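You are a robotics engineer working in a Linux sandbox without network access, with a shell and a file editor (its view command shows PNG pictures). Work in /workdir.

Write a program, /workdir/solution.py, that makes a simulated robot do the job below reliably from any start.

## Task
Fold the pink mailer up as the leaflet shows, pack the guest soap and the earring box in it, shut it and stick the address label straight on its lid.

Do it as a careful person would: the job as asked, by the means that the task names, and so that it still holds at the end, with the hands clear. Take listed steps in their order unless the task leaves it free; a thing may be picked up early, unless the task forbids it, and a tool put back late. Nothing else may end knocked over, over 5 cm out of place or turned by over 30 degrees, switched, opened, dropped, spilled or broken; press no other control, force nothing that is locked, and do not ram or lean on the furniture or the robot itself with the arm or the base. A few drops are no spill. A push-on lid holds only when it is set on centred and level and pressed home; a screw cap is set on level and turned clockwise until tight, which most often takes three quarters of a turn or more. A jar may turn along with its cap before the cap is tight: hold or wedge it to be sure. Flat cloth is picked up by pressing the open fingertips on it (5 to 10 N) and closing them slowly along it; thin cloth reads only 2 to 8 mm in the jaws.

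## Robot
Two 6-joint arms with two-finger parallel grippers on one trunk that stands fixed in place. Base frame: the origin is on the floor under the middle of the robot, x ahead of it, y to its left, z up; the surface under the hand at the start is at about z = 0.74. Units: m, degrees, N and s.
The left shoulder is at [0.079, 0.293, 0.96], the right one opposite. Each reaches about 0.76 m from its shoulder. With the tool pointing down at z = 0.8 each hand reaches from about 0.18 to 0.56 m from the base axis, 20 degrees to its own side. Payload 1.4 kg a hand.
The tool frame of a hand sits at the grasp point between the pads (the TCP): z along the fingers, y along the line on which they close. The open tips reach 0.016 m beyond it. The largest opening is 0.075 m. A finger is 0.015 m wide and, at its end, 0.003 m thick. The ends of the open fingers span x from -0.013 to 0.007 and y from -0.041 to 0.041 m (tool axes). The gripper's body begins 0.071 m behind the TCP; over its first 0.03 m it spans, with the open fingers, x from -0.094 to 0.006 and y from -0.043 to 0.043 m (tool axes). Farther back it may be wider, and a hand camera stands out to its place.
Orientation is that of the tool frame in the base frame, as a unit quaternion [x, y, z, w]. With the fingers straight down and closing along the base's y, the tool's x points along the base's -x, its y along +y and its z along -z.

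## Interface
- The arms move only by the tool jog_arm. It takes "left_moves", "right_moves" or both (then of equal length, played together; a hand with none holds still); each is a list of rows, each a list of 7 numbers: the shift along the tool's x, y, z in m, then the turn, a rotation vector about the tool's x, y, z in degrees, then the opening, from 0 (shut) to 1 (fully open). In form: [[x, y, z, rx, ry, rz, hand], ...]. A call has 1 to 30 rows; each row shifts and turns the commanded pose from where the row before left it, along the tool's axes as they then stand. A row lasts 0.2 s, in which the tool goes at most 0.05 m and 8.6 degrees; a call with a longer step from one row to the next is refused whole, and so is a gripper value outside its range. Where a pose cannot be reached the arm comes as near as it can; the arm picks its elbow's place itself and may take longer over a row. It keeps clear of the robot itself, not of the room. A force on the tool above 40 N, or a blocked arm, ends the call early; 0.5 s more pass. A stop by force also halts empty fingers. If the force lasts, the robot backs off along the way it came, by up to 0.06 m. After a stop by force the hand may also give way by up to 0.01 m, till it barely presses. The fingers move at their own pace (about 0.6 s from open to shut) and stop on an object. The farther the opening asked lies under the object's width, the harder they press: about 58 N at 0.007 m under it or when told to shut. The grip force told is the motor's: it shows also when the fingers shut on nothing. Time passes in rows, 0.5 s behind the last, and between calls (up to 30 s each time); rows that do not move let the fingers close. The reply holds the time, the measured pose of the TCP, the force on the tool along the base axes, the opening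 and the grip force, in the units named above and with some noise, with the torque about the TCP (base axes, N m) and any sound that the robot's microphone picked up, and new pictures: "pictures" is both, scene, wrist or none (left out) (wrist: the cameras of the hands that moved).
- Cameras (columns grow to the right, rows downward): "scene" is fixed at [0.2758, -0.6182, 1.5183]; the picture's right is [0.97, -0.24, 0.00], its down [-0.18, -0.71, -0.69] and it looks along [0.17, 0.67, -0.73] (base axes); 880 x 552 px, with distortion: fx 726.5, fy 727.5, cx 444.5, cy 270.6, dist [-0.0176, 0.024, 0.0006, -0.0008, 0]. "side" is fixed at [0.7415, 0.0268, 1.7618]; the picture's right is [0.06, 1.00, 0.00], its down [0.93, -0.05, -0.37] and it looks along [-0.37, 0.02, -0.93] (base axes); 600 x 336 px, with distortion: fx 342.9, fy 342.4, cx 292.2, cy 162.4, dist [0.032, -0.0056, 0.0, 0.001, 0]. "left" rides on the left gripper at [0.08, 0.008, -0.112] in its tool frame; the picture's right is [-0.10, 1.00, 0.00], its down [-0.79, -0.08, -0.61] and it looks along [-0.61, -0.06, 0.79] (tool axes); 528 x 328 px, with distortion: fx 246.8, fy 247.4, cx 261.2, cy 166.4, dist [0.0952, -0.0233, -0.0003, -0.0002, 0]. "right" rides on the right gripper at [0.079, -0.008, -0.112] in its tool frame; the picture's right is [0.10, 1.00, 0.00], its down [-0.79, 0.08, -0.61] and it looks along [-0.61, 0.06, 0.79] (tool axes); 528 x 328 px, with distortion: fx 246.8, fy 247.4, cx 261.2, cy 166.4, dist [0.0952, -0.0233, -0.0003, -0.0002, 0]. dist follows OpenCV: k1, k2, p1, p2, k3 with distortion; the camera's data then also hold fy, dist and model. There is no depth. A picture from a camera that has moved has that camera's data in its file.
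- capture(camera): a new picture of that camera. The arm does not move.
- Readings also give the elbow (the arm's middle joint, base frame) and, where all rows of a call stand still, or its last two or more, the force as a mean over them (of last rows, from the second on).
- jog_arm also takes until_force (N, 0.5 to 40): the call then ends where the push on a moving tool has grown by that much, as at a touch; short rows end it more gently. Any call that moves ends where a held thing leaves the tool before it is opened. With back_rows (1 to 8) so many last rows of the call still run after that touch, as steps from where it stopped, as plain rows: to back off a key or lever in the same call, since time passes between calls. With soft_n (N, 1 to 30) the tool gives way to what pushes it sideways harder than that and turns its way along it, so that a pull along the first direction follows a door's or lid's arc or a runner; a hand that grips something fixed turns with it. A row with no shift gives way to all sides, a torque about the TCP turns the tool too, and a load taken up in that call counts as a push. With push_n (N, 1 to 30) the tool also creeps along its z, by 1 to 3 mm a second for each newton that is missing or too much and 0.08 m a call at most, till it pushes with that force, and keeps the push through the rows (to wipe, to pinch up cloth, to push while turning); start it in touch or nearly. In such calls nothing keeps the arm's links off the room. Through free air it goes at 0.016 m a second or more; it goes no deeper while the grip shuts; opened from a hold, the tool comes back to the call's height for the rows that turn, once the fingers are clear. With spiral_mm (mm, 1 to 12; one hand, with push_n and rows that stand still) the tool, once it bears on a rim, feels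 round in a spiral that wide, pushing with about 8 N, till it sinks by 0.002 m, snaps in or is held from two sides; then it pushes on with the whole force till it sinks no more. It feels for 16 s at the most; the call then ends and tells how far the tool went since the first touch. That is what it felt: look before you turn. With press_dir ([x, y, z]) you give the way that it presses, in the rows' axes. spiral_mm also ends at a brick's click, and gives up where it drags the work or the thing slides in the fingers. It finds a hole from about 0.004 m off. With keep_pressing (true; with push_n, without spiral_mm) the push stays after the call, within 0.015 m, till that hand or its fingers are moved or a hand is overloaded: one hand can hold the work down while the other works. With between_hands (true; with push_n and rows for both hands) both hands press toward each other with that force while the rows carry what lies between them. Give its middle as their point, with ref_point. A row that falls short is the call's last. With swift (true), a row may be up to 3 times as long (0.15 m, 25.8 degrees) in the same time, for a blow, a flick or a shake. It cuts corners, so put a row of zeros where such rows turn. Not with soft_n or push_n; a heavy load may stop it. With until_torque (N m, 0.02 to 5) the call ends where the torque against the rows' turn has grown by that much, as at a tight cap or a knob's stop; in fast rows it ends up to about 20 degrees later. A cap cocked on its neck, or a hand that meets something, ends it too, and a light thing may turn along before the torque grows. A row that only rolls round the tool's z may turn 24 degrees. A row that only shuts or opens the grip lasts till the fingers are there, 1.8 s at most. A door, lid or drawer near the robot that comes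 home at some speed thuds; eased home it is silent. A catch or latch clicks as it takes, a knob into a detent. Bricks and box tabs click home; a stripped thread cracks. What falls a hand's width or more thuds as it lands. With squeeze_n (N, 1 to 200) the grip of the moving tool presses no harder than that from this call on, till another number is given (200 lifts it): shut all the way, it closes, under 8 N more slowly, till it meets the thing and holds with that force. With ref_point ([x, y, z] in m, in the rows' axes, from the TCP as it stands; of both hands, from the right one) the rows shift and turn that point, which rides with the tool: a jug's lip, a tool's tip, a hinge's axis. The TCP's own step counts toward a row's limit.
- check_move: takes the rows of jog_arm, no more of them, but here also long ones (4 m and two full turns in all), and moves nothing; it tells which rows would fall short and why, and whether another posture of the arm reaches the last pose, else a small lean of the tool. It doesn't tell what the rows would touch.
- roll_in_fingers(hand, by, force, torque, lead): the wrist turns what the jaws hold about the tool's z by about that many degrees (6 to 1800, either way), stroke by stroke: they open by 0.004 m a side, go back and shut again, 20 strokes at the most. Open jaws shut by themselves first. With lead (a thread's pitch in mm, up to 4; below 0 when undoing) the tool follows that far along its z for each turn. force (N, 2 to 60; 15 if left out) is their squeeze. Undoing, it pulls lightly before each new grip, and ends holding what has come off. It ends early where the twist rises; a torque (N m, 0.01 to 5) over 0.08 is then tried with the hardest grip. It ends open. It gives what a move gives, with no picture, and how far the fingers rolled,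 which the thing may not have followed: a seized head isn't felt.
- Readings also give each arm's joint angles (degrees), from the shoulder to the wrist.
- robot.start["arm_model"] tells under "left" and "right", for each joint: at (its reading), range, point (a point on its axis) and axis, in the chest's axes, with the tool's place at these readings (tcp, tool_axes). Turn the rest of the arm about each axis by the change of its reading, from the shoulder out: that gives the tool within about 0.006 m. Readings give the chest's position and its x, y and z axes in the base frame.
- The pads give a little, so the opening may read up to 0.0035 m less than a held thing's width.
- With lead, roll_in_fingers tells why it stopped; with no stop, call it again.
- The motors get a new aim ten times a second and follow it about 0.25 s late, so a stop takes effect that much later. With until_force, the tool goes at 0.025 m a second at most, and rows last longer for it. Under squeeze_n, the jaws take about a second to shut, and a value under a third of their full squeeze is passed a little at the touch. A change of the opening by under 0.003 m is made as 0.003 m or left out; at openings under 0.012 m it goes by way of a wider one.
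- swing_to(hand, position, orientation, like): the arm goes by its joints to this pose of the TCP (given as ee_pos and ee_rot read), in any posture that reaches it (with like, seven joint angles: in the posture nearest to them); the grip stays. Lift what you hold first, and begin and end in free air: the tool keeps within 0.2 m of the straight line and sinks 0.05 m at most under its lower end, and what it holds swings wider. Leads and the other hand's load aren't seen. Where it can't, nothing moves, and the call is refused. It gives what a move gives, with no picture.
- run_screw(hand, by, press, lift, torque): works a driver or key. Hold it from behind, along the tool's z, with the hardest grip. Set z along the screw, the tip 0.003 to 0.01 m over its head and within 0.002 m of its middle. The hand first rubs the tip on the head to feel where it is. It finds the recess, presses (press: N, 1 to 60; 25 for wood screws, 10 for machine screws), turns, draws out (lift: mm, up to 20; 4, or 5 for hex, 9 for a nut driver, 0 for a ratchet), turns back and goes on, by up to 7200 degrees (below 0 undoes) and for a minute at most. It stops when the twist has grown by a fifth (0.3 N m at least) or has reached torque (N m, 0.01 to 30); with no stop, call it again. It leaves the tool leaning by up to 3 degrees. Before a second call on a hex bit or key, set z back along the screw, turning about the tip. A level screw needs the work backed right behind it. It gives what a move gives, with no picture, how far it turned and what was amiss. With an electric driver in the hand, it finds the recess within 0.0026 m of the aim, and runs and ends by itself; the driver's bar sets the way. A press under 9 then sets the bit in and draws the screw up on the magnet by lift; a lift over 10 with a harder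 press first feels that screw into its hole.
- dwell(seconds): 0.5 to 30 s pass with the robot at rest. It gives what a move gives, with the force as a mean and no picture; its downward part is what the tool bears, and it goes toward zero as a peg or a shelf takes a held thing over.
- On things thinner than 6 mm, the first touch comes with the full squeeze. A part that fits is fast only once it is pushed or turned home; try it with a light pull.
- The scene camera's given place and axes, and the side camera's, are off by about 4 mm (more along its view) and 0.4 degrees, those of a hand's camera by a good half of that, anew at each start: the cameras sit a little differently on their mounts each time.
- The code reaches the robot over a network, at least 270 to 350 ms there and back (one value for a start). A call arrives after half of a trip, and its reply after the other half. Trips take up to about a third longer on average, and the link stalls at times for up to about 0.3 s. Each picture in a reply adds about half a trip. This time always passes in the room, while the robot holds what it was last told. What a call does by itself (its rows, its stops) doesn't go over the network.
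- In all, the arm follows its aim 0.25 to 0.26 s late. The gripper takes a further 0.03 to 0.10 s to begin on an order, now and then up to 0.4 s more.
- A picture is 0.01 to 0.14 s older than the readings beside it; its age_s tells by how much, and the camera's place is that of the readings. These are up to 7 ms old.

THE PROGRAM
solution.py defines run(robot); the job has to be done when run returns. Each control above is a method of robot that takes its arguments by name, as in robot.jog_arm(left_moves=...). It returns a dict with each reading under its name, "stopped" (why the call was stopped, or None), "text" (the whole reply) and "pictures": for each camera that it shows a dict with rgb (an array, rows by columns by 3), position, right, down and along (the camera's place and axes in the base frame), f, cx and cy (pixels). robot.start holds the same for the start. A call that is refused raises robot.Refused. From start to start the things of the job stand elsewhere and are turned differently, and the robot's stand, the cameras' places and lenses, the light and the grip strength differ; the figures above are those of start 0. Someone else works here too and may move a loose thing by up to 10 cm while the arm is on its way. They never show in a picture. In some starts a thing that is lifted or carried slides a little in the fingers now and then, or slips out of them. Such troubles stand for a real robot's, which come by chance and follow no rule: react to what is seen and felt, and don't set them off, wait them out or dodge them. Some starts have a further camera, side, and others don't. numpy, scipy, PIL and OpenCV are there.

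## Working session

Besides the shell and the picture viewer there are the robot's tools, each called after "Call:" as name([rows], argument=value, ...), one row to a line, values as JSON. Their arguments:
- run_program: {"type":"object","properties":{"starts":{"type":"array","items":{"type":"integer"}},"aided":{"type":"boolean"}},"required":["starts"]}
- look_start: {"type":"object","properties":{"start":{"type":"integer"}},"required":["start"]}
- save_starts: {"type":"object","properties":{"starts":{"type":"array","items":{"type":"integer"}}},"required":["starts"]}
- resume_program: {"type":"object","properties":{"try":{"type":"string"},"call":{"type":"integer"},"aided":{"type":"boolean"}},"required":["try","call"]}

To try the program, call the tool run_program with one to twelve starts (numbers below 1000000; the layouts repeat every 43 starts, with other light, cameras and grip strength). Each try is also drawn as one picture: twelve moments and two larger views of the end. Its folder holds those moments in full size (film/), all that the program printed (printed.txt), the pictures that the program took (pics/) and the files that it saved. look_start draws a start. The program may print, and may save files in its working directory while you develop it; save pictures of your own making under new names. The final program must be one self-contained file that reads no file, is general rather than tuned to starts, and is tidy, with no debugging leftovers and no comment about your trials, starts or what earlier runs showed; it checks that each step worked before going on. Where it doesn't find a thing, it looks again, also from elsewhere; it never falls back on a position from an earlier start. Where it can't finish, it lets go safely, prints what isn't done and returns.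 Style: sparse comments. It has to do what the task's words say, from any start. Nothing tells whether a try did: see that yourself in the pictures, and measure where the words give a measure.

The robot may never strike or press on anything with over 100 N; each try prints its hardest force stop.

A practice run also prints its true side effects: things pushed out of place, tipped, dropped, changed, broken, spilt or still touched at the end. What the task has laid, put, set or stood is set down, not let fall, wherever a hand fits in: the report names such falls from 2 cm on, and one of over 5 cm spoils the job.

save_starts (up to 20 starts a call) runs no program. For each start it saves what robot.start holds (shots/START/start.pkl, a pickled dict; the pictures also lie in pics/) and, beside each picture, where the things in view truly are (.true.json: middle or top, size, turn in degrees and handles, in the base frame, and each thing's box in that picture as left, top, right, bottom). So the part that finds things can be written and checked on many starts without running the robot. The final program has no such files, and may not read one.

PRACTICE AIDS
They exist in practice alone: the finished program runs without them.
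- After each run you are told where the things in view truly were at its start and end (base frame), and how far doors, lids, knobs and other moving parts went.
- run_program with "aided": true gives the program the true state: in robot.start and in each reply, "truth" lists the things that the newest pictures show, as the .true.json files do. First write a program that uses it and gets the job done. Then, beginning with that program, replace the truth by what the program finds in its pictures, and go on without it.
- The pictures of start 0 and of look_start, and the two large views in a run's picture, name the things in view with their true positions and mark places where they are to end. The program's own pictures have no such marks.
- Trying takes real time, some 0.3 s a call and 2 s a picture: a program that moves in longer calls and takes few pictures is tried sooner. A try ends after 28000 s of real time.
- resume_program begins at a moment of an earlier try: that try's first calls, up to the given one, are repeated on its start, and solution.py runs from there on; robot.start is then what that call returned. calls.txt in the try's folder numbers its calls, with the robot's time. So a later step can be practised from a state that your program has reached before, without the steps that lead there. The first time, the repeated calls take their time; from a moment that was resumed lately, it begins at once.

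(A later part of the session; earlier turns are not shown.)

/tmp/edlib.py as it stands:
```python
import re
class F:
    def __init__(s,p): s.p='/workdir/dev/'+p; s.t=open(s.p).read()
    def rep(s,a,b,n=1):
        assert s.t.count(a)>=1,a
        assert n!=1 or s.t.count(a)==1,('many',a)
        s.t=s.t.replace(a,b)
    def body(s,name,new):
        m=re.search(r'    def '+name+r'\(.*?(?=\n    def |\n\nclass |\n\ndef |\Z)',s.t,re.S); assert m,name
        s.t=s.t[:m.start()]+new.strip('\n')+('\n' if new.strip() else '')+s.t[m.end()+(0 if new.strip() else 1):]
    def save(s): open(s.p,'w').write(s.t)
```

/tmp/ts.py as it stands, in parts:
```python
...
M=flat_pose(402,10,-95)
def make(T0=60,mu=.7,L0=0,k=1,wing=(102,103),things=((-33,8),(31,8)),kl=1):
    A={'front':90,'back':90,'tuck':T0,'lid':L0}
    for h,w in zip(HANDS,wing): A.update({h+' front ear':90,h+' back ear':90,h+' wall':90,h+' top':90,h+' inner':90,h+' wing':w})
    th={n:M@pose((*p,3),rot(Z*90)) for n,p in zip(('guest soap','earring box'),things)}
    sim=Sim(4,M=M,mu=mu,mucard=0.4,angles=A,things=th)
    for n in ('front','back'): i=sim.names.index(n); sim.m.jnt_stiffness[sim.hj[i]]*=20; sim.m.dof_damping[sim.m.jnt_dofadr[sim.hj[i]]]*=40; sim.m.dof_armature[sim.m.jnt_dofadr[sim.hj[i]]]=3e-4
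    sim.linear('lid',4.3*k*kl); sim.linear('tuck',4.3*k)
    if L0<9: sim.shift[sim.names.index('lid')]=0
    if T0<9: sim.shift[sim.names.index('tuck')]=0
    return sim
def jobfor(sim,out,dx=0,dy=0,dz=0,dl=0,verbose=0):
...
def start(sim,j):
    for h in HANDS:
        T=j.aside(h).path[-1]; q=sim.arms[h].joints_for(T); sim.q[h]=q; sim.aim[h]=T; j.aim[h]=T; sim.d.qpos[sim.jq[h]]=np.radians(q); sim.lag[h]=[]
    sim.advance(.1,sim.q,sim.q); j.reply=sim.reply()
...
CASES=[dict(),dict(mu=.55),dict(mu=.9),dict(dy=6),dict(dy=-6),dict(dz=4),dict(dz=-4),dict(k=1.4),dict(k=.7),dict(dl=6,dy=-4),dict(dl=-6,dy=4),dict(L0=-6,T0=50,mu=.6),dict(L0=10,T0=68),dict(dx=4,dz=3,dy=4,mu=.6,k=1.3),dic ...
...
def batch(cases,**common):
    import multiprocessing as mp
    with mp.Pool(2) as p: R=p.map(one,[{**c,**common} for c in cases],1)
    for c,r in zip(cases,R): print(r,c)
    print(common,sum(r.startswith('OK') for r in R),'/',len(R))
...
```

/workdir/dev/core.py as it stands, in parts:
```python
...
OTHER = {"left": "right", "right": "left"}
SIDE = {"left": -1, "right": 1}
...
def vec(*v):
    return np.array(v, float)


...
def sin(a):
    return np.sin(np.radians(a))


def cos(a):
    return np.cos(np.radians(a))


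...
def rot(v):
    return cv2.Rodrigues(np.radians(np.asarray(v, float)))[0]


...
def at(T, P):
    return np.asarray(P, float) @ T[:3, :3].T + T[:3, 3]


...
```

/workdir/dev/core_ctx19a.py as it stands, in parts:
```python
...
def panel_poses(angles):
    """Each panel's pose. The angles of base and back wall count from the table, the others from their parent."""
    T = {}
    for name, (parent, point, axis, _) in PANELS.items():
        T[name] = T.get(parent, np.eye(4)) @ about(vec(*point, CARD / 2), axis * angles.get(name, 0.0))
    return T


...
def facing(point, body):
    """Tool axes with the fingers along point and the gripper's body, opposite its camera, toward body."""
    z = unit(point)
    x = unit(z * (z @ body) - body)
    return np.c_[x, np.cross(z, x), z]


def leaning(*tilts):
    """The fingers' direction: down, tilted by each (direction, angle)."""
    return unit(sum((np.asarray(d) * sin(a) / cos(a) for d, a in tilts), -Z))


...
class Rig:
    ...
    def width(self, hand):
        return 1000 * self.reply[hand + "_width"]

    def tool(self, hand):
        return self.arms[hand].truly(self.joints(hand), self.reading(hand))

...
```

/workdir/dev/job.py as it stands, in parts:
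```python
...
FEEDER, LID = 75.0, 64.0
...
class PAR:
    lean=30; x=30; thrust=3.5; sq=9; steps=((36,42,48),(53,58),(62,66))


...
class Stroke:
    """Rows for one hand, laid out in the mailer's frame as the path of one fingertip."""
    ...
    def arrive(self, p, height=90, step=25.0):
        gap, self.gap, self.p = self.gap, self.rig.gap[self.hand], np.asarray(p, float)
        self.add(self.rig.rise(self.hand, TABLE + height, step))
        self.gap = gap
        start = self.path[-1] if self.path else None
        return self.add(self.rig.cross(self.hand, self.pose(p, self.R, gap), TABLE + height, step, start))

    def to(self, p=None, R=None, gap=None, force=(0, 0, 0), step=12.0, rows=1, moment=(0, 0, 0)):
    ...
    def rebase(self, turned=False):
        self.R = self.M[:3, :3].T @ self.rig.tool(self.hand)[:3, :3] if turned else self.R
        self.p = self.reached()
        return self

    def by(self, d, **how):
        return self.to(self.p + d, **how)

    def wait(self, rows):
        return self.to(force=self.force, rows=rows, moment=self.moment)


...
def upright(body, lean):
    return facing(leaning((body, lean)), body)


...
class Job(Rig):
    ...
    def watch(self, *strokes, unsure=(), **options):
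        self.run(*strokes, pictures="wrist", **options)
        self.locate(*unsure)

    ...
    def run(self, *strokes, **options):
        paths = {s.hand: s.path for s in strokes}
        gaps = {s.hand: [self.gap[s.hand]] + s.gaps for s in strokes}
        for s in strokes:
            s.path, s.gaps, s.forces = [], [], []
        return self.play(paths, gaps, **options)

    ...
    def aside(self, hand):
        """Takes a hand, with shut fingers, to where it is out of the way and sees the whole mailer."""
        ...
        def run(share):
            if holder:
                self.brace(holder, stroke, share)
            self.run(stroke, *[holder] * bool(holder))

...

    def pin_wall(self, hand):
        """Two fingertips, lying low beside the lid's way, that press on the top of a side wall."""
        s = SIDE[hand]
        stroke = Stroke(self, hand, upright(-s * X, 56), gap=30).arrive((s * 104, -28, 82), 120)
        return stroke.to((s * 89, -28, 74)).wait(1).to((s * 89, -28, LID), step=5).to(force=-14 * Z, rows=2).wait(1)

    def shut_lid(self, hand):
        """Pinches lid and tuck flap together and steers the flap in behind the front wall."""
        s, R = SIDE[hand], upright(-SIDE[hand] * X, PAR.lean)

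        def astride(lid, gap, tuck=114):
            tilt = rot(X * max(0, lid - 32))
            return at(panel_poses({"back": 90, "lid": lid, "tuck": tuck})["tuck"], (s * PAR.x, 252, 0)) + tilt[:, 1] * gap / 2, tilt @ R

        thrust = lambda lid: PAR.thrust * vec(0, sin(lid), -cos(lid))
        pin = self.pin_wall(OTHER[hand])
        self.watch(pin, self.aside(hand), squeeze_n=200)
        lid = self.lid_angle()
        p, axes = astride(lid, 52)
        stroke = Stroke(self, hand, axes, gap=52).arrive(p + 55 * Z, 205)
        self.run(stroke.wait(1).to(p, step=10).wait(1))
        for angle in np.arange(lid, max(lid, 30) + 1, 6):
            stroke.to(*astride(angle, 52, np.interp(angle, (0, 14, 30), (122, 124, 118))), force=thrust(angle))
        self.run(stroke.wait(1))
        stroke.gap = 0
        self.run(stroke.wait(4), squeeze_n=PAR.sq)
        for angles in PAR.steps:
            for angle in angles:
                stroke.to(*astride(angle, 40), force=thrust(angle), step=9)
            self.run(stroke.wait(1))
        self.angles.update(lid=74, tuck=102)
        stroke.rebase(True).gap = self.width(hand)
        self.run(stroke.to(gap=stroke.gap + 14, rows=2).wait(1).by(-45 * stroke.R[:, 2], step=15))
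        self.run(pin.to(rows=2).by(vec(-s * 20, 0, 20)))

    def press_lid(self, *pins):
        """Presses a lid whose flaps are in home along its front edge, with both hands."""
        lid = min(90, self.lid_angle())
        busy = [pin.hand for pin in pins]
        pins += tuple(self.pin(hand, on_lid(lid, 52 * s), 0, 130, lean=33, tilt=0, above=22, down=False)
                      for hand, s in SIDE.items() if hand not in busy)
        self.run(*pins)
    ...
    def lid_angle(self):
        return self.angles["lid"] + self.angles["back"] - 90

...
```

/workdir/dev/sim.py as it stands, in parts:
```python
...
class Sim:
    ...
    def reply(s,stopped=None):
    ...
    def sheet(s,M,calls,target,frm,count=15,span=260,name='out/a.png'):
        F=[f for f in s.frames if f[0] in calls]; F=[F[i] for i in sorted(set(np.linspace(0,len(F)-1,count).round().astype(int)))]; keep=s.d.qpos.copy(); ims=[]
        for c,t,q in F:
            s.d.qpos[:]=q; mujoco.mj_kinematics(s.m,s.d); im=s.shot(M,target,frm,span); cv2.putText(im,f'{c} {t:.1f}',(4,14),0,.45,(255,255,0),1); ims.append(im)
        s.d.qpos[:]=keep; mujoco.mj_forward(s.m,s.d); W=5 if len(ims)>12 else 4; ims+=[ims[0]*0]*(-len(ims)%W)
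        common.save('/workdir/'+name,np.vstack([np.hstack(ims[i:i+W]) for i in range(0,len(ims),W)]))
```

```bash
cd /workdir; python3 - <<'E'
import sys; sys.path.insert(0,'/tmp')
from edlib import F
f=F('job.py')
f.body('pin_wall','''
    def pin_wall(self, hand):
        """Two fingertips, lying low beside the lid's way, that press on the top of a side wall."""
        s = SIDE[hand]
        stroke = Stroke(self, hand, upright(-s * X, 56), gap=30).arrive((s * 104, -28, 84), 120)
        stroke.to((s * 89, -28, 76)).wait(1).to((s * 89, -28, LID - 2), force=-6 * Z, step=5).wait(1)
        self.run(stroke, self.aside(OTHER[hand]), squeeze_n=200)
        self.watch(stroke.rebase().to(force=-PAR.pin * Z, rows=2).wait(1))
        return stroke
''')
f.body('shut_lid','''
    def shut_lid(self, hand):
        """Pinches lid and tuck flap together and steers the flap in behind the front wall."""
        s, R = SIDE[hand], upright(-SIDE[hand] * X, PAR.lean)
        pin = self.pin_wall(OTHER[hand])

        def on_tuck(lid, tuck, radius=PAR.r):
            F = panel_poses({"back": 90, "lid": lid, "tuck": tuck})["tuck"]
            return at(F, (s * PAR.x, 212.1 + radius, 0)), rot(X * max(0, lid - PAR.l0)) @ R

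        def force(lid, tuck, push, thrust):
            return push * vec(0, -cos(lid + tuck), -sin(lid + tuck)) + thrust * vec(0, sin(lid), -cos(lid))

        lid, tuck = self.lid_angle(), np.clip(self.angles["tuck"], 45, 90)
        p, axes = on_tuck(lid, tuck - 20, PAR.r0)
        stroke = Stroke(self, hand, axes, -Y, PAR.gap).arrive(p + 18 * Z, 205).wait(1).to(p)
        for share in np.linspace(0, 1, 6):
            angle = tuck + share * (PAR.tk - tuck)
            stroke.to(*on_tuck(lid, angle, PAR.r0 + share * (PAR.r - PAR.r0)), force=force(lid, angle, PAR.push * share, 0), step=10)
        for angle in np.arange(lid, max(lid, PAR.l1) + 1, 6):
            stroke.to(*on_tuck(angle, PAR.tk), force=force(angle, PAR.tk, PAR.push, PAR.th0))
        self.run(stroke.wait(1))
        stroke.finger, stroke.gap = 0, 0
        middle = lambda lid, gap: (on_tuck(lid, 114)[0] + on_tuck(lid, 114)[1][:, 1] * np.sign(R[1, 1]) * 0 + rot(X * max(0, lid - PAR.l0))[:, 1] * gap / 2, on_tuck(lid, 114)[1])
        stroke.p = stroke.p + rot(X * max(0, angle - PAR.l0))[:, 1] * PAR.gap / 2
        self.run(stroke.to(*middle(angle, PAR.g1), force=force(angle, 114, 0, PAR.thrust), rows=3).wait(2), squeeze_n=PAR.sq)
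        for angles in PAR.steps:
            for angle in angles:
                stroke.to(*middle(angle, PAR.g1), force=force(angle, 114, 0, PAR.thrust), step=9)
            self.run(stroke.wait(1))
        self.angles.update(lid=74, tuck=102)
        stroke.rebase(True).gap = self.width(hand)
        self.run(stroke.to(gap=stroke.gap + 14, rows=2).wait(1).by(-45 * stroke.R[:, 2], step=15))
        self.run(pin.to(rows=2).by(vec(-s * 20, 0, 20)))
''')
f.rep("lean=30; x=30; thrust=3.5; sq=9;","lean=38; x=-30; pin=16; r=40; r0=34; gap=62; tk=118; push=3; th0=0; l0=32; l1=30; g1=42; thrust=3.5; sq=9;")
f.save()
E
cat > /tmp/b1.py <<'E'
import sys; sys.path.insert(0,'/tmp')
from ts import *
batch(CASES,verbose=1)
E
export OMP_NUM_THREADS=1; time python3 /tmp/b1.py
```

```text
NO 0/56(w-2,y1) 0/55(w-2,y1) 50/68(w62,y34) 58/59(w-1,y39) 67/57(w-1,y39) 72/57(w-1,y39) 74/57(w-1,y39) 49/57(w13,y44) 49/58(w13,y44) M[-4. 44.] 4 {}
NO 0/56(w-2,y1) 0/55(w-2,y1) 53/66(w62,y29) 58/59(w-1,y37) 68/56(w-1,y37) 72/56(w-1,y37) 75/57(w-1,y37) 49/57(w13,y42) 49/57(w13,y42) M[-4. 42.] 5 {'mu': 0.55}
NO 0/56(w-2,y1) 0/55(w-2,y1) 49/69(w62,y35) 58/59(w-1,y39) 67/57(w-1,y39) 72/56(w-1,y39) 75/57(w-1,y39) 49/57(w13,y44) 49/57(w13,y44) M[-5. 44.] 4 {'mu': 0.9}
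NO 0/56(w-2,y1) 0/55(w-2,y1) 51/66(w62,y37) 58/59(w-1,y44) 67/57(w-1,y43) 72/56(w-1,y44) 75/57(w-1,y44) 49/57(w13,y49) 49/57(w13,y49) M[-4. 49.] 5 {'dy': 6}
NO 0/56(w-2,y1) 0/55(w-2,y1) 49/70(w62,y31) 58/59(w-1,y34) 66/57(w-1,y34) 71/57(w-1,y34) 74/58(w-1,y35) 48/58(w13,y39) 48/58(w13,y39) M[-4. 39.] 5 {'dy': -6}
NO 0/56(w-2,y0) 0/55(w-2,y0) 46/70(w62,y30) 56/59(w-1,y35) 65/57(w-1,y35) 70/56(w-1,y35) 73/57(w-1,y35) 47/57(w13,y40) 47/57(w13,y40) M[-1. 40.] 4 {'dz': 4}
OK 0/56(w-2,y1) 0/55(w-2,y1) 46/97(w62,y4) 45/107(w35,y5) 65/105(w31,y7) 76/100(w28,y9) 83/98(w23,y13) 82/96(w37,y14) 82/96(w37,y14) M[-3. 14.] -4 {'dz': -4}
NO 0/55(w-2,y1) 0/54(w-2,y1) 50/67(w62,y33) 58/58(w-1,y39) 67/55(w-1,y39) 71/55(w-1,y39) 74/56(w-1,y39) 48/57(w13,y44) 48/57(w13,y44) M[-3. 44.] 3 {'k': 1.4}
NO 0/57(w-2,y1) 0/56(w-2,y1) 50/70(w62,y33) 59/59(w-1,y38) 67/58(w-1,y38) 72/58(w-1,y38) 75/58(w-1,y38) 49/58(w13,y43) 49/58(w13,y43) M[-5. 43.] 6 {'k': 0.7}
NO 0/56(w-2,y1) 0/55(w-2,y1) 47/71(w62,y35) 58/59(w-1,y37) 65/57(w-1,y37) 70/58(w-1,y37) 73/58(w-1,y37) 48/58(w13,y42) 48/58(w13,y42) M[-4. 42.] 5 {'dl': 6, 'dy': -4}
NO 0/56(w-2,y1) 0/55(w-2,y1) 53/64(w62,y31) 58/59(w-1,y40) 68/56(w-1,y40) 73/56(w-1,y40) 76/56(w-1,y40) 52/56(w13,y45) 49/57(w13,y45) M[-4. 45.] 5 {'dl': -6, 'dy': 4}
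NO -3/46(w-2,y1) -3/45(w-2,y1) 48/45(w62,y2) 40/44(w-1,y0) 59/44(w-1,y0) 68/43(w-1,y0) 73/43(w-1,y0) 53/43(w13,y-24) 53/43(w13,y-24) M[-13. -24.] -6 {'L0': -6, 'T0': 50, 'mu': 0.6}
NO 7/64(w-2,y1) 7/63(w-2,y1) 44/84(w62,y28) 58/67(w-1,y33) 68/64(w-1,y33) 74/63(w-1,y33) 78/63(w-1,y33) 51/63(w13,y28) 50/65(w13,y28) M[-7. 28.] 1 {'L0': 10, 'T0': 68}
NO 0/55(w-2,y-0) 0/55(w-2,y-0) 50/66(w62,y28) 56/58(w-1,y37) 66/56(w-1,y37) 71/55(w-1,y37) 75/55(w-1,y37) 51/56(w13,y41) 50/57(w13,y41) M[ 0. 41.] 5 {'dx': 4, 'dz': 3, 'dy': 4, 'mu': 0.6, 'k': 1.3}
NO 0/55(w-2,y2) 0/55(w-2,y2) 46/89(w62,y4) 47/91(w36,y6) 64/88(w28,y9) 71/89(w25,y12) 74/87(w24,y18) 54/61(w38,y19) 54/61(w38,y19) M[ 3. 19.] -3 {'dx': -4, 'dz': -3, 'dy': -4, 'mu': 0.6, 'k': 1.3}
NO 0/56(w-2,y1) 0/55(w-2,y1) 45/81(w62,y26) 58/59(w-1,y32) 68/56(w-1,y33) 74/55(w-1,y33) 78/55(w-1,y33) 53/56(w13,y33) 52/57(w13,y35) M[-3. 35.] 3 {'kl': 1.5, 'mu': 0.6}
{'verbose': 1} 1 / 16
real	0m29.114s
user	0m54.079s
sys	0m0.213s
```

```bash
cd /workdir; export OMP_NUM_THREADS=1; cat > /tmp/b2.py <<'E'
import sys; sys.path.insert(0,'/tmp')
import ts; from ts import *
sim=make(); out=[]; j=jobfor(sim,out,verbose=2); start(sim,j); sim.film=[]
o=j.run
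def run(*a,**k):
    r=o(*a,**k); print(out[-1],*[(h[0],M[:3,:3].T@j.reply[h+'_contact_force'],at(inv(M)@j.tool(h),TIP)) for h in HANDS]); return r
j.run=run
j.shut_lid('left'); sim.sheet(M,range(3,5),(0,0,100),(-1,-.25,.2),20,300)
E
python3 /tmp/b2.py
```

```text
0/56(w-2,y1) r.f0>RT r.f0>RW r.f1>RT r.f1>RW ('l', array([0., 0., 0.]), array([-173.3,  -87.4,  197.8])) ('r', array([ 3.5, -1.7, 10.3]), array([ 87.5, -29.8,  67.4]))
0/55(w-2,y1) r.f0>RT r.f0>RW r.f1>RT r.f1>RW ('l', array([0., 0., 0.]), array([-173.3,  -87.4,  197.8])) ('r', array([ 1.3,  0.1, 17.4]), array([ 87.7, -29.6,  67. ]))
50/68(w62,y34) l.f1>tuck r.f0>RT r.f0>RW r.f1>RT r.f1>RW ('l', array([ 0.1, -0.9,  1.7]), array([ 32. ,  16.4, 119.3])) ('r', array([0., 0., 0.]), array([108.5, -38.7,  45.3]))
58/59(w-1,y39) l.f0>lid l.f0>tuck l.f1>tuck ('l', array([0.1, 0.1, 1.5]), array([ 30.6,   5. , 119.3])) ('r', array([0., 0., 0.]), array([108.6, -38.8,  45.2]))
67/57(w-1,y39) l.f0>lid l.f0>tuck l.f1>tuck ('l', array([ 0. , -0.4,  1.8]), array([ 30.8,  -9.1, 102.1])) ('r', array([0., 0., 0.]), array([108.7, -38.9,  45. ]))
72/57(w-1,y39) l.f0>tuck ('l', array([ 0. , -0.5,  1.8]), array([ 31.2, -14.7,  91.2])) ('r', array([0., 0., 0.]), array([108.8, -38.9,  44.9]))
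74/57(w-1,y39) l.f0>tuck l.f1>tuck ('l', array([-0. , -0.7,  1.8]), array([ 31.7, -17.2,  84.2])) ('r', array([0., 0., 0.]), array([108.9, -39. ,  44.8]))
49/57(w13,y44) l.f0>tuck l.f1>tuck ('l', array([ 0. , -0. ,  0.4]), array([  5. , -35.4, 114.8])) ('r', array([0., 0., 0.]), array([109. , -39. ,  44.7]))
49/58(w13,y44) l.f0>tuck ('l', array([-0. , -0. ,  0.4]), array([  5. , -35.4, 114.8])) ('r', array([0., 0., 0.]), array([105. , -27.1,  85.5]))
```

View /workdir/out/a.png

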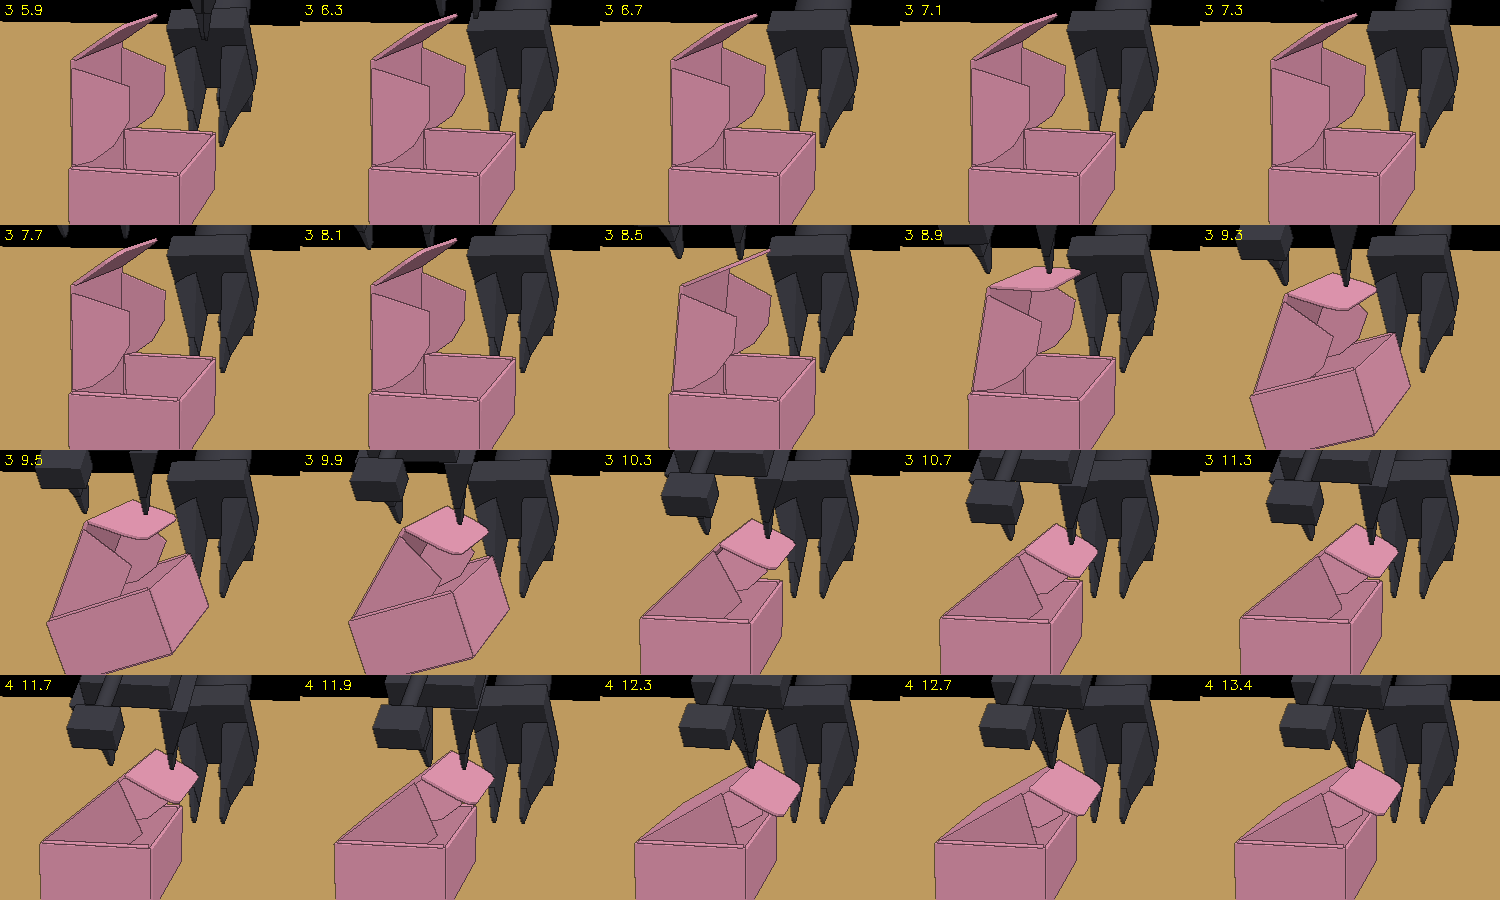

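```bash
cd /workdir; python3 - <<'E'
import sys; sys.path.insert(0,'/tmp')
from edlib import F
f=F('job.py')
f.body('pin_wall','''
    def pin_wall(self, hand):
        """Shut fingers, leaning away from the lid's way, that press on the top of a side wall."""
        s = SIDE[hand]
        stroke = Stroke(self, hand, facing(leaning((-s * X, PAR.pl), (Y, PAR.pt)), Y)).arrive((s * 100, -30, 84), 120)
        stroke.to((s * PAR.px, -30, 74)).wait(1).to((s * PAR.px, -30, LID - 2), force=-6 * Z, step=5).wait(1)
        self.run(stroke, self.aside(OTHER[hand]), squeeze_n=200)
        self.watch(stroke.rebase().to(force=-PAR.pin * Z, rows=2).wait(1))
        return stroke
''')
f.body('shut_lid','''
    def shut_lid(self, hand):
        """Pinches lid and tuck flap together and steers the flap in behind the front wall."""
        s, R = SIDE[hand], upright(-SIDE[hand] * X, PAR.lean)
        pin = self.pin_wall(OTHER[hand]) if PAR.pin else None

        def key(lid, tuck, gap, thrust, radius=PAR.r):
            tilt, F = rot(X * max(0, lid - PAR.l0)), panel_poses({"back": 90, "lid": lid, "tuck": tuck})["tuck"]
            return at(F, (s * PAR.x, 212.1 + radius, 0)) + tilt[:, 1] * gap / 2, tilt @ R, gap, thrust * vec(0, sin(lid), -cos(lid))

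        lid, tuck = self.lid_angle(), np.clip(self.angles["tuck"], 45, 90)
        p, axes, *_ = key(lid, tuck, PAR.gap, 0, PAR.r0)
        stroke = Stroke(self, hand, axes, gap=PAR.gap).arrive(p + 30 * Z, 205).wait(1).to(p)
        stroke.to(*key(lid, 80, PAR.gap, PAR.th0 / 2, PAR.r0), step=8).to(*key(lid, PAR.t1, PAR.gap, PAR.th0, PAR.r0), step=8).to(*key(lid, PAR.tk, PAR.g1, PAR.th0), rows=3)
        if PAR.split: self.run(stroke.wait(1))
        for angle in np.arange(lid, max(lid, PAR.l1) + 1, 6):
            stroke.to(*key(angle, PAR.tk, PAR.g1, PAR.th0))
        self.run(stroke.wait(1))
        if PAR.sq:
            stroke.gap = 0
            self.run(stroke.wait(3), squeeze_n=PAR.sq)
        for angles in PAR.steps:
            for angle in angles:
                p, axes, gap, force = key(angle, 114, PAR.g2, PAR.thrust)
                stroke.to(p, axes, 0 if PAR.sq else gap, force, step=9)
            self.run(stroke.wait(1))
        self.angles.update(lid=74, tuck=102)
        stroke.rebase(True).gap = self.width(hand)
        self.run(stroke.to(gap=stroke.gap + 14, rows=2).wait(1).by(-45 * stroke.R[:, 2], step=15))
        if pin: self.run(pin.to(rows=2).by(vec(-s * 20, 0, 20)))
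''')
import re
f.t=re.sub(r"    lean=38;.*","    lean=30; x=0; pin=0; pl=30; pt=15; px=89; r=40; r0=36; gap=54; t1=100; tk=118; th0=4; split=1; l0=32; l1=30; g1=43; g2=42; thrust=3.5; sq=9; steps=((36,42,48),(53,58),(62,66))",f.t)
f.save()
E
cat > /tmp/b1.py <<'E'
import sys; sys.path.insert(0,'/tmp')
from ts import *
batch(CASES,verbose=1)
batch(CASES,verbose=1,pin=14,x=-15,lean=35)
E
export OMP_NUM_THREADS=1; time python3 /tmp/b1.py
```

```text
NO 39/87t17(w43,y3) 50/68(w43,y32) 60/59(w-1,y37) 68/56(w-1,y37) 73/55(w-1,y37) 76/56(w-1,y37) 48/56(w13,y42) M[-1. 42.] 1 {}
NO 45/78t17(w43,y3) 53/67(w43,y25) 60/59(w-1,y36) 68/56(w-1,y36) 73/55(w-1,y36) 77/56(w-1,y36) 48/56(w13,y41) M[-0. 41.] 1 {'mu': 0.55}
NO 37/90t19(w43,y3) 65/72t18(w43,y9) 59/59(w-1,y37) 68/56(w-1,y37) 74/55(w-1,y36) 77/55(w-1,y36) 48/55(w13,y41) M[-0. 41.] 1 {'mu': 0.9}
NO 44/85t21(w43,y4) 52/68(w43,y35) 60/59(w-1,y42) 68/56(w-1,y42) 74/55(w-1,y42) 77/55(w-1,y42) 48/56(w13,y47) M[-1. 47.] 1 {'dy': 6}
NO 34/90t13(w43,y2) 50/67(w43,y26) 60/59(w-1,y31) 68/56(w-1,y31) 73/56(w-1,y31) 76/56(w-1,y31) 48/56(w13,y36) M[-1. 36.] 1 {'dy': -6}
NO 33/87t14(w43,y2) 47/70(w43,y28) 57/59(w-1,y34) 66/56(w-1,y34) 72/55(w-1,y34) 75/55(w-1,y34) 46/55(w13,y39) M[-1. 39.] 1 {'dz': 4}
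NO 46/86t21(w43,y4) 53/65(w43,y35) 62/59(w-1,y40) 70/56(w-1,y40) 74/56(w-1,y40) 77/57(w-1,y40) 49/57(w13,y45) M[-1. 45.] 1 {'dz': -4}
NO 40/83t17(w43,y3) 50/68(w43,y30) 59/59(w-1,y35) 68/55(w-1,y35) 74/54(w-1,y35) 77/54(w-1,y35) 50/55(w13,y40) M[-1. 40.] 1 {'k': 1.4}
NO 36/93t16(w43,y3) 51/69(w43,y31) 60/59(w-1,y38) 68/57(w-1,y38) 73/57(w-1,y38) 76/57(w-1,y38) 48/57(w13,y43) M[-1. 43.] 1 {'k': 0.7}
NO -1/52(w44,y-1) 6/48(w44,y-1) 6/48(w43,y-2) 23/48(w43,y-3) 33/49(w44,y-3) 41/49(w44,y-2) 32/51(w58,y-6) M[ 0. -6.] -0 {'dl': 6, 'dy': -4}
NO 44/80t21(w43,y4) 54/66(w43,y29) 60/59(w-1,y40) 69/56(w-1,y40) 74/55(w-1,y40) 77/55(w-1,y40) 48/55(w13,y45) M[-1. 45.] 1 {'dl': -6, 'dy': 4}
NO 30/47(w43,y1) 54/45(w43,y1) 44/45(w-1,y1) 58/44(w-1,y-1) 67/44(w-1,y-1) 72/43(w-1,y-1) 50/43(w13,y-31) M[-11. -31.] -2 {'L0': -6, 'T0': 50, 'mu': 0.6}
OK 22/99(w43,y12) 40/95(w43,y14) 41/105(w35,y15) 59/105(w28,y15) 69/104(w23,y18) 75/101(w17,y22) 74/101(w31,y23) M[ 0. 23.] 1 {'L0': 10, 'T0': 68}
NO 41/78t16(w43,y3) 51/67(w43,y26) 58/59(w-1,y37) 67/56(w-1,y37) 73/54(w-1,y37) 76/54(w-1,y37) 50/55(w13,y37) M[-0. 37.] 1 {'dx': 4, 'dz': 3, 'dy': 4, 'mu': 0.6, 'k': 1.3}
NO 44/80t16(w43,y3) 53/67(w43,y28) 61/59(w-1,y34) 70/56(w-1,y34) 75/55(w-1,y34) 77/55(w-1,y34) 49/56(w13,y39) M[-1. 39.] 0 {'dx': -4, 'dz': -3, 'dy': -4, 'mu': 0.6, 'k': 1.3}
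NO 20/102t4(w43,y1) 45/86(w43,y19) 47/92(w33,y19) 69/59(w-1,y30) 75/57(w-1,y30) 79/56(w-1,y31) 52/56(w13,y31) M[ 1. 31.] 1 {'kl': 1.5, 'mu': 0.6}
{'verbose': 1} 1 / 16
NO 0/55(w-2,y0) 0/55(w-2,y0) 42/85t18(w43,y4) 51/69(w43,y30) 60/59(w-1,y37) 68/56(w-1,y37) 73/55(w-1,y36) 76/56(w-1,y37) 49/56(w13,y42) 49/57(w13,y42) M[-2. 42.] 2 {}
NO 0/55(w-2,y0) 0/55(w-2,y0) 48/75t18(w43,y4) 54/66(w43,y24) 60/59(w-1,y36) 69/56(w-1,y36) 73/56(w-1,y36) 76/56(w-1,y36) 49/56(w13,y41) 49/57(w13,y41) M[-1. 41.] 2 {'mu': 0.55}
NO 0/55(w-2,y0) 0/55(w-2,y0) 39/89t19(w43,y4) 51/66(w43,y32) 60/59(w-1,y37) 68/56(w-1,y37) 73/55(w-1,y36) 76/55(w-1,y37) 49/56(w13,y41) 49/57(w13,y41) M[-2. 41.] 3 {'mu': 0.9}
NO 0/55(w-2,y0) 0/55(w-2,y0) 47/82t22(w43,y5) 53/67(w43,y33) 60/59(w-1,y42) 68/56(w-1,y42) 73/55(w-1,y42) 76/56(w-1,y42) 49/56(w13,y47) 49/57(w13,y47) M[-2. 47.] 3 {'dy': 6}
NO 0/55(w-2,y0) 0/55(w-2,y0) 37/88t14(w43,y3) 51/67(w43,y27) 60/59(w-1,y32) 68/56(w-1,y31) 73/56(w-1,y31) 76/56(w-1,y32) 49/56(w13,y37) 49/57(w13,y37) M[-2. 37.] 2 {'dy': -6}
NO 0/55(w-2,y0) 0/55(w-2,y0) 36/86t15(w43,y2) 48/71(w43,y27) 57/59(w-1,y34) 66/56(w-1,y33) 72/55(w-1,y33) 75/55(w-1,y33) 50/55(w13,y38) 50/56(w13,y38) M[-0. 38.] 2 {'dz': 4}
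NO 0/55(w-2,y1) 0/55(w-2,y1) 48/84t22(w43,y5) 53/68(w43,y34) 63/59(w-1,y40) 70/56(w-1,y40) 74/56(w-1,y40) 77/57(w-1,y40) 50/57(w13,y45) 50/57(w13,y45) M[-4. 45.] 3 {'dz': -4}
NO 0/54(w-2,y0) 0/54(w-2,y0) 42/81t17(w43,y3) 51/68(w43,y30) 60/59(w-1,y35) 68/55(w-1,y35) 74/54(w-1,y35) 77/54(w-1,y35) 52/55(w13,y35) 52/56(w13,y35) M[-1. 35.] 2 {'k': 1.4}
NO 0/56(w-2,y0) 0/56(w-2,y0) 40/91t17(w43,y3) 51/69(w43,y31) 61/59(w-1,y38) 68/57(w-1,y37) 73/57(w-1,y38) 76/57(w-1,y38) 49/57(w13,y43) 49/57(w13,y43) M[-2. 43.] 3 {'k': 0.7}
NO 0/55(w-2,y0) 0/55(w-2,y0) 0/51(w44,y0) 7/50(w44,y-0) 6/51(w44,y-0) 23/52(w45,y-1) 33/53(w46,y-0) 41/53(w46,y-0) 33/53(w60,y-3) 33/53(w60,y-3) M[-0. -3.] -1 {'dl': 6, 'dy': -4}
NO 0/55(w-2,y0) 0/55(w-2,y0) 46/77t21(w43,y4) 55/65(w43,y27) 60/59(w-1,y40) 69/56(w-1,y40) 74/55(w-1,y40) 77/55(w-1,y40) 49/56(w13,y45) 49/57(w13,y45) M[-2. 45.] 3 {'dl': -6, 'dy': 4}
NO -3/45(w-2,y0) -4/45(w-2,y0) 27/45(w43,y1) 51/44(w43,y1) 40/44(w-1,y1) 59/43(w-1,y1) 68/43(w-1,y0) 73/43(w-1,y0) 51/43(w13,y-28) 51/43(w13,y-29) M[-13. -29.] -5 {'L0': -6, 'T0': 50, 'mu': 0.6}
OK 7/63(w-2,y0) 6/63(w-2,y0) 29/100t10(w43,y2) 40/97(w43,y13) 41/107(w35,y14) 59/107(w29,y14) 69/104(w24,y17) 75/101(w18,y22) 74/101(w32,y23) 73/102(w32,y23) M[ 1. 23.] 2 {'L0': 10, 'T0': 68}
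NO 0/55(w-2,y-0) 0/54(w-2,y-0) 43/76t17(w43,y3) 51/66(w43,y26) 58/59(w-1,y36) 67/56(w-1,y36) 73/54(w-1,y36) 76/54(w-1,y36) 51/55(w13,y36) 51/56(w13,y36) M[ 1. 36.] 2 {'dx': 4, 'dz': 3, 'dy': 4, 'mu': 0.6, 'k': 1.3}
NO 0/55(w-2,y0) 0/54t7(w-2,y-0) 29/83(w43,y-6) 54/74(w43,y5) 57/59(w-1,y19) 67/56(w-1,y17) 72/54(w-1,y17) 73/54(w-1,y16) 57/54(w12,y3) 57/54(w12,y3) M[21.  3.] 2 {'dx': -4, 'dz': -3, 'dy': -4, 'mu': 0.6, 'k': 1.3}
NO 0/55(w-2,y0) 0/55(w-2,y0) 24/99t7(w43,y1) 46/84(w43,y20) 50/88(w30,y22) 69/58(w-1,y28) 76/56(w-1,y29) 79/55(w-1,y30) 53/56(w13,y30) 52/57(w13,y30) M[ 1. 30.] 2 {'kl': 1.5, 'mu': 0.6}
{'verbose': 1, 'pin': 14, 'x': -15, 'lean': 35} 1 / 16
real	0m50.410s
user	1m36.596s
sys	0m0.265s
```

```bash
cd /workdir; export OMP_NUM_THREADS=1; sed -i 's/things=((-33,8),(31,8)),kl=1):/things=((-33,8),(31,8)),kl=1,imp=100,noslip=0):/; s/angles=A,things=th)/angles=A,things=th,impratio=imp,noslip=noslip)/' /tmp/ts.py; cat > /tmp/b2.py <<'E'
import sys; sys.path.insert(0,'/tmp')
import ts; from ts import *
kw=eval('dict('+sys.argv[1]+')'); calls=eval(sys.argv[2])
for k in list(kw):
    if hasattr(PAR,k): setattr(PAR,k,kw.pop(k))
e={k:kw.pop(k) for k in ('dx','dy','dz','dl') if k in kw}
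sim=make(**kw); out=[]; j=jobfor(sim,out,verbose=2,**e); start(sim,j); sim.film=[]
o=j.run
def run(*a,**k):
    r=o(*a,**k); print(out[-1],*[f"{h[0]} {M[:3,:3].T@j.reply[h+'_contact_force']} {at(inv(M)@j.tool(h),TIP)}" for h in HANDS]); return r
j.run=run
j.shut_lid('left'); sim.sheet(M,calls,(0,0,100),(-1,-.1,.1),20,260)
E
python3 /tmp/b2.py "pin=14,x=-15,lean=35" "(3,4,5)"
```

```text
0/55(w-2,y0) r.f0>RT r.f1>RT r.f1>RW l [0. 0. 0.] [-173.3  -87.4  197.8] r [ 5.4 -1.7 14. ] [ 93.9 -29.1  63.8]
0/55(w-2,y0) r.f0>RT r.f0>RW r.f1>RT r.f1>RW l [0. 0. 0.] [-173.3  -87.4  197.8] r [ 1.5  0.5 16. ] [ 94.4 -29.1  63.6]
18/102(w43,y0) l.f1>tuck r.f0>RT r.f0>RW r.f1>RW l [-0.5 -3.6  6.1] [ 16.8  17.7 145.6] r [ 0.4  0.5 12.1] [ 96.2 -29.   62.4]
42/99(w43,y0) l.f0>lid l.f1>tuck r.f0>RW l [-1.2 -4.4  5.3] [ 17.  -12.  116.7] r [ 0.7  0.4 12. ] [ 96.5 -29.   62.1]
40/109(w38,y8) l.f0>lid l.f1>tuck r.f0>RW l [-0.3 -1.5  2.8] [ 18.4  -1.6 118. ] r [0. 0. 0.] [112.  -37.2  49.8]
56/110(w36,y8) l.f0>lid l.f1>tuck l [-0.4 -1.3  2.4] [ 18.3 -14.5 100.1] r [0. 0. 0.] [112.2 -37.3  49.6]
64/109(w35,y9) l.f0>lid l.f1>tuck l [-0.3 -1.4  2.2] [ 18.9 -19.1  88.9] r [0. 0. 0.] [112.4 -37.3  49.5]
70/109(w33,y11) l.f0>lid l.f1>tuck l [-0.2 -1.3  1.9] [ 19.6 -20.7  82.1] r [0. 0. 0.] [112.5 -37.4  49.4]
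70/103(w47,y15) l.f0>lid l.f1>tuck l [0. 0. 0.] [ -6.  -39.8 113. ] r [0. 0. 0.] [112.7 -37.4  49.2]
70/103(w47,y15) r.f0>RW l [0. 0. 0.] [ -6.  -39.9 113. ] r [0. 0. 0.] [113.3 -25.8  83.4]
```

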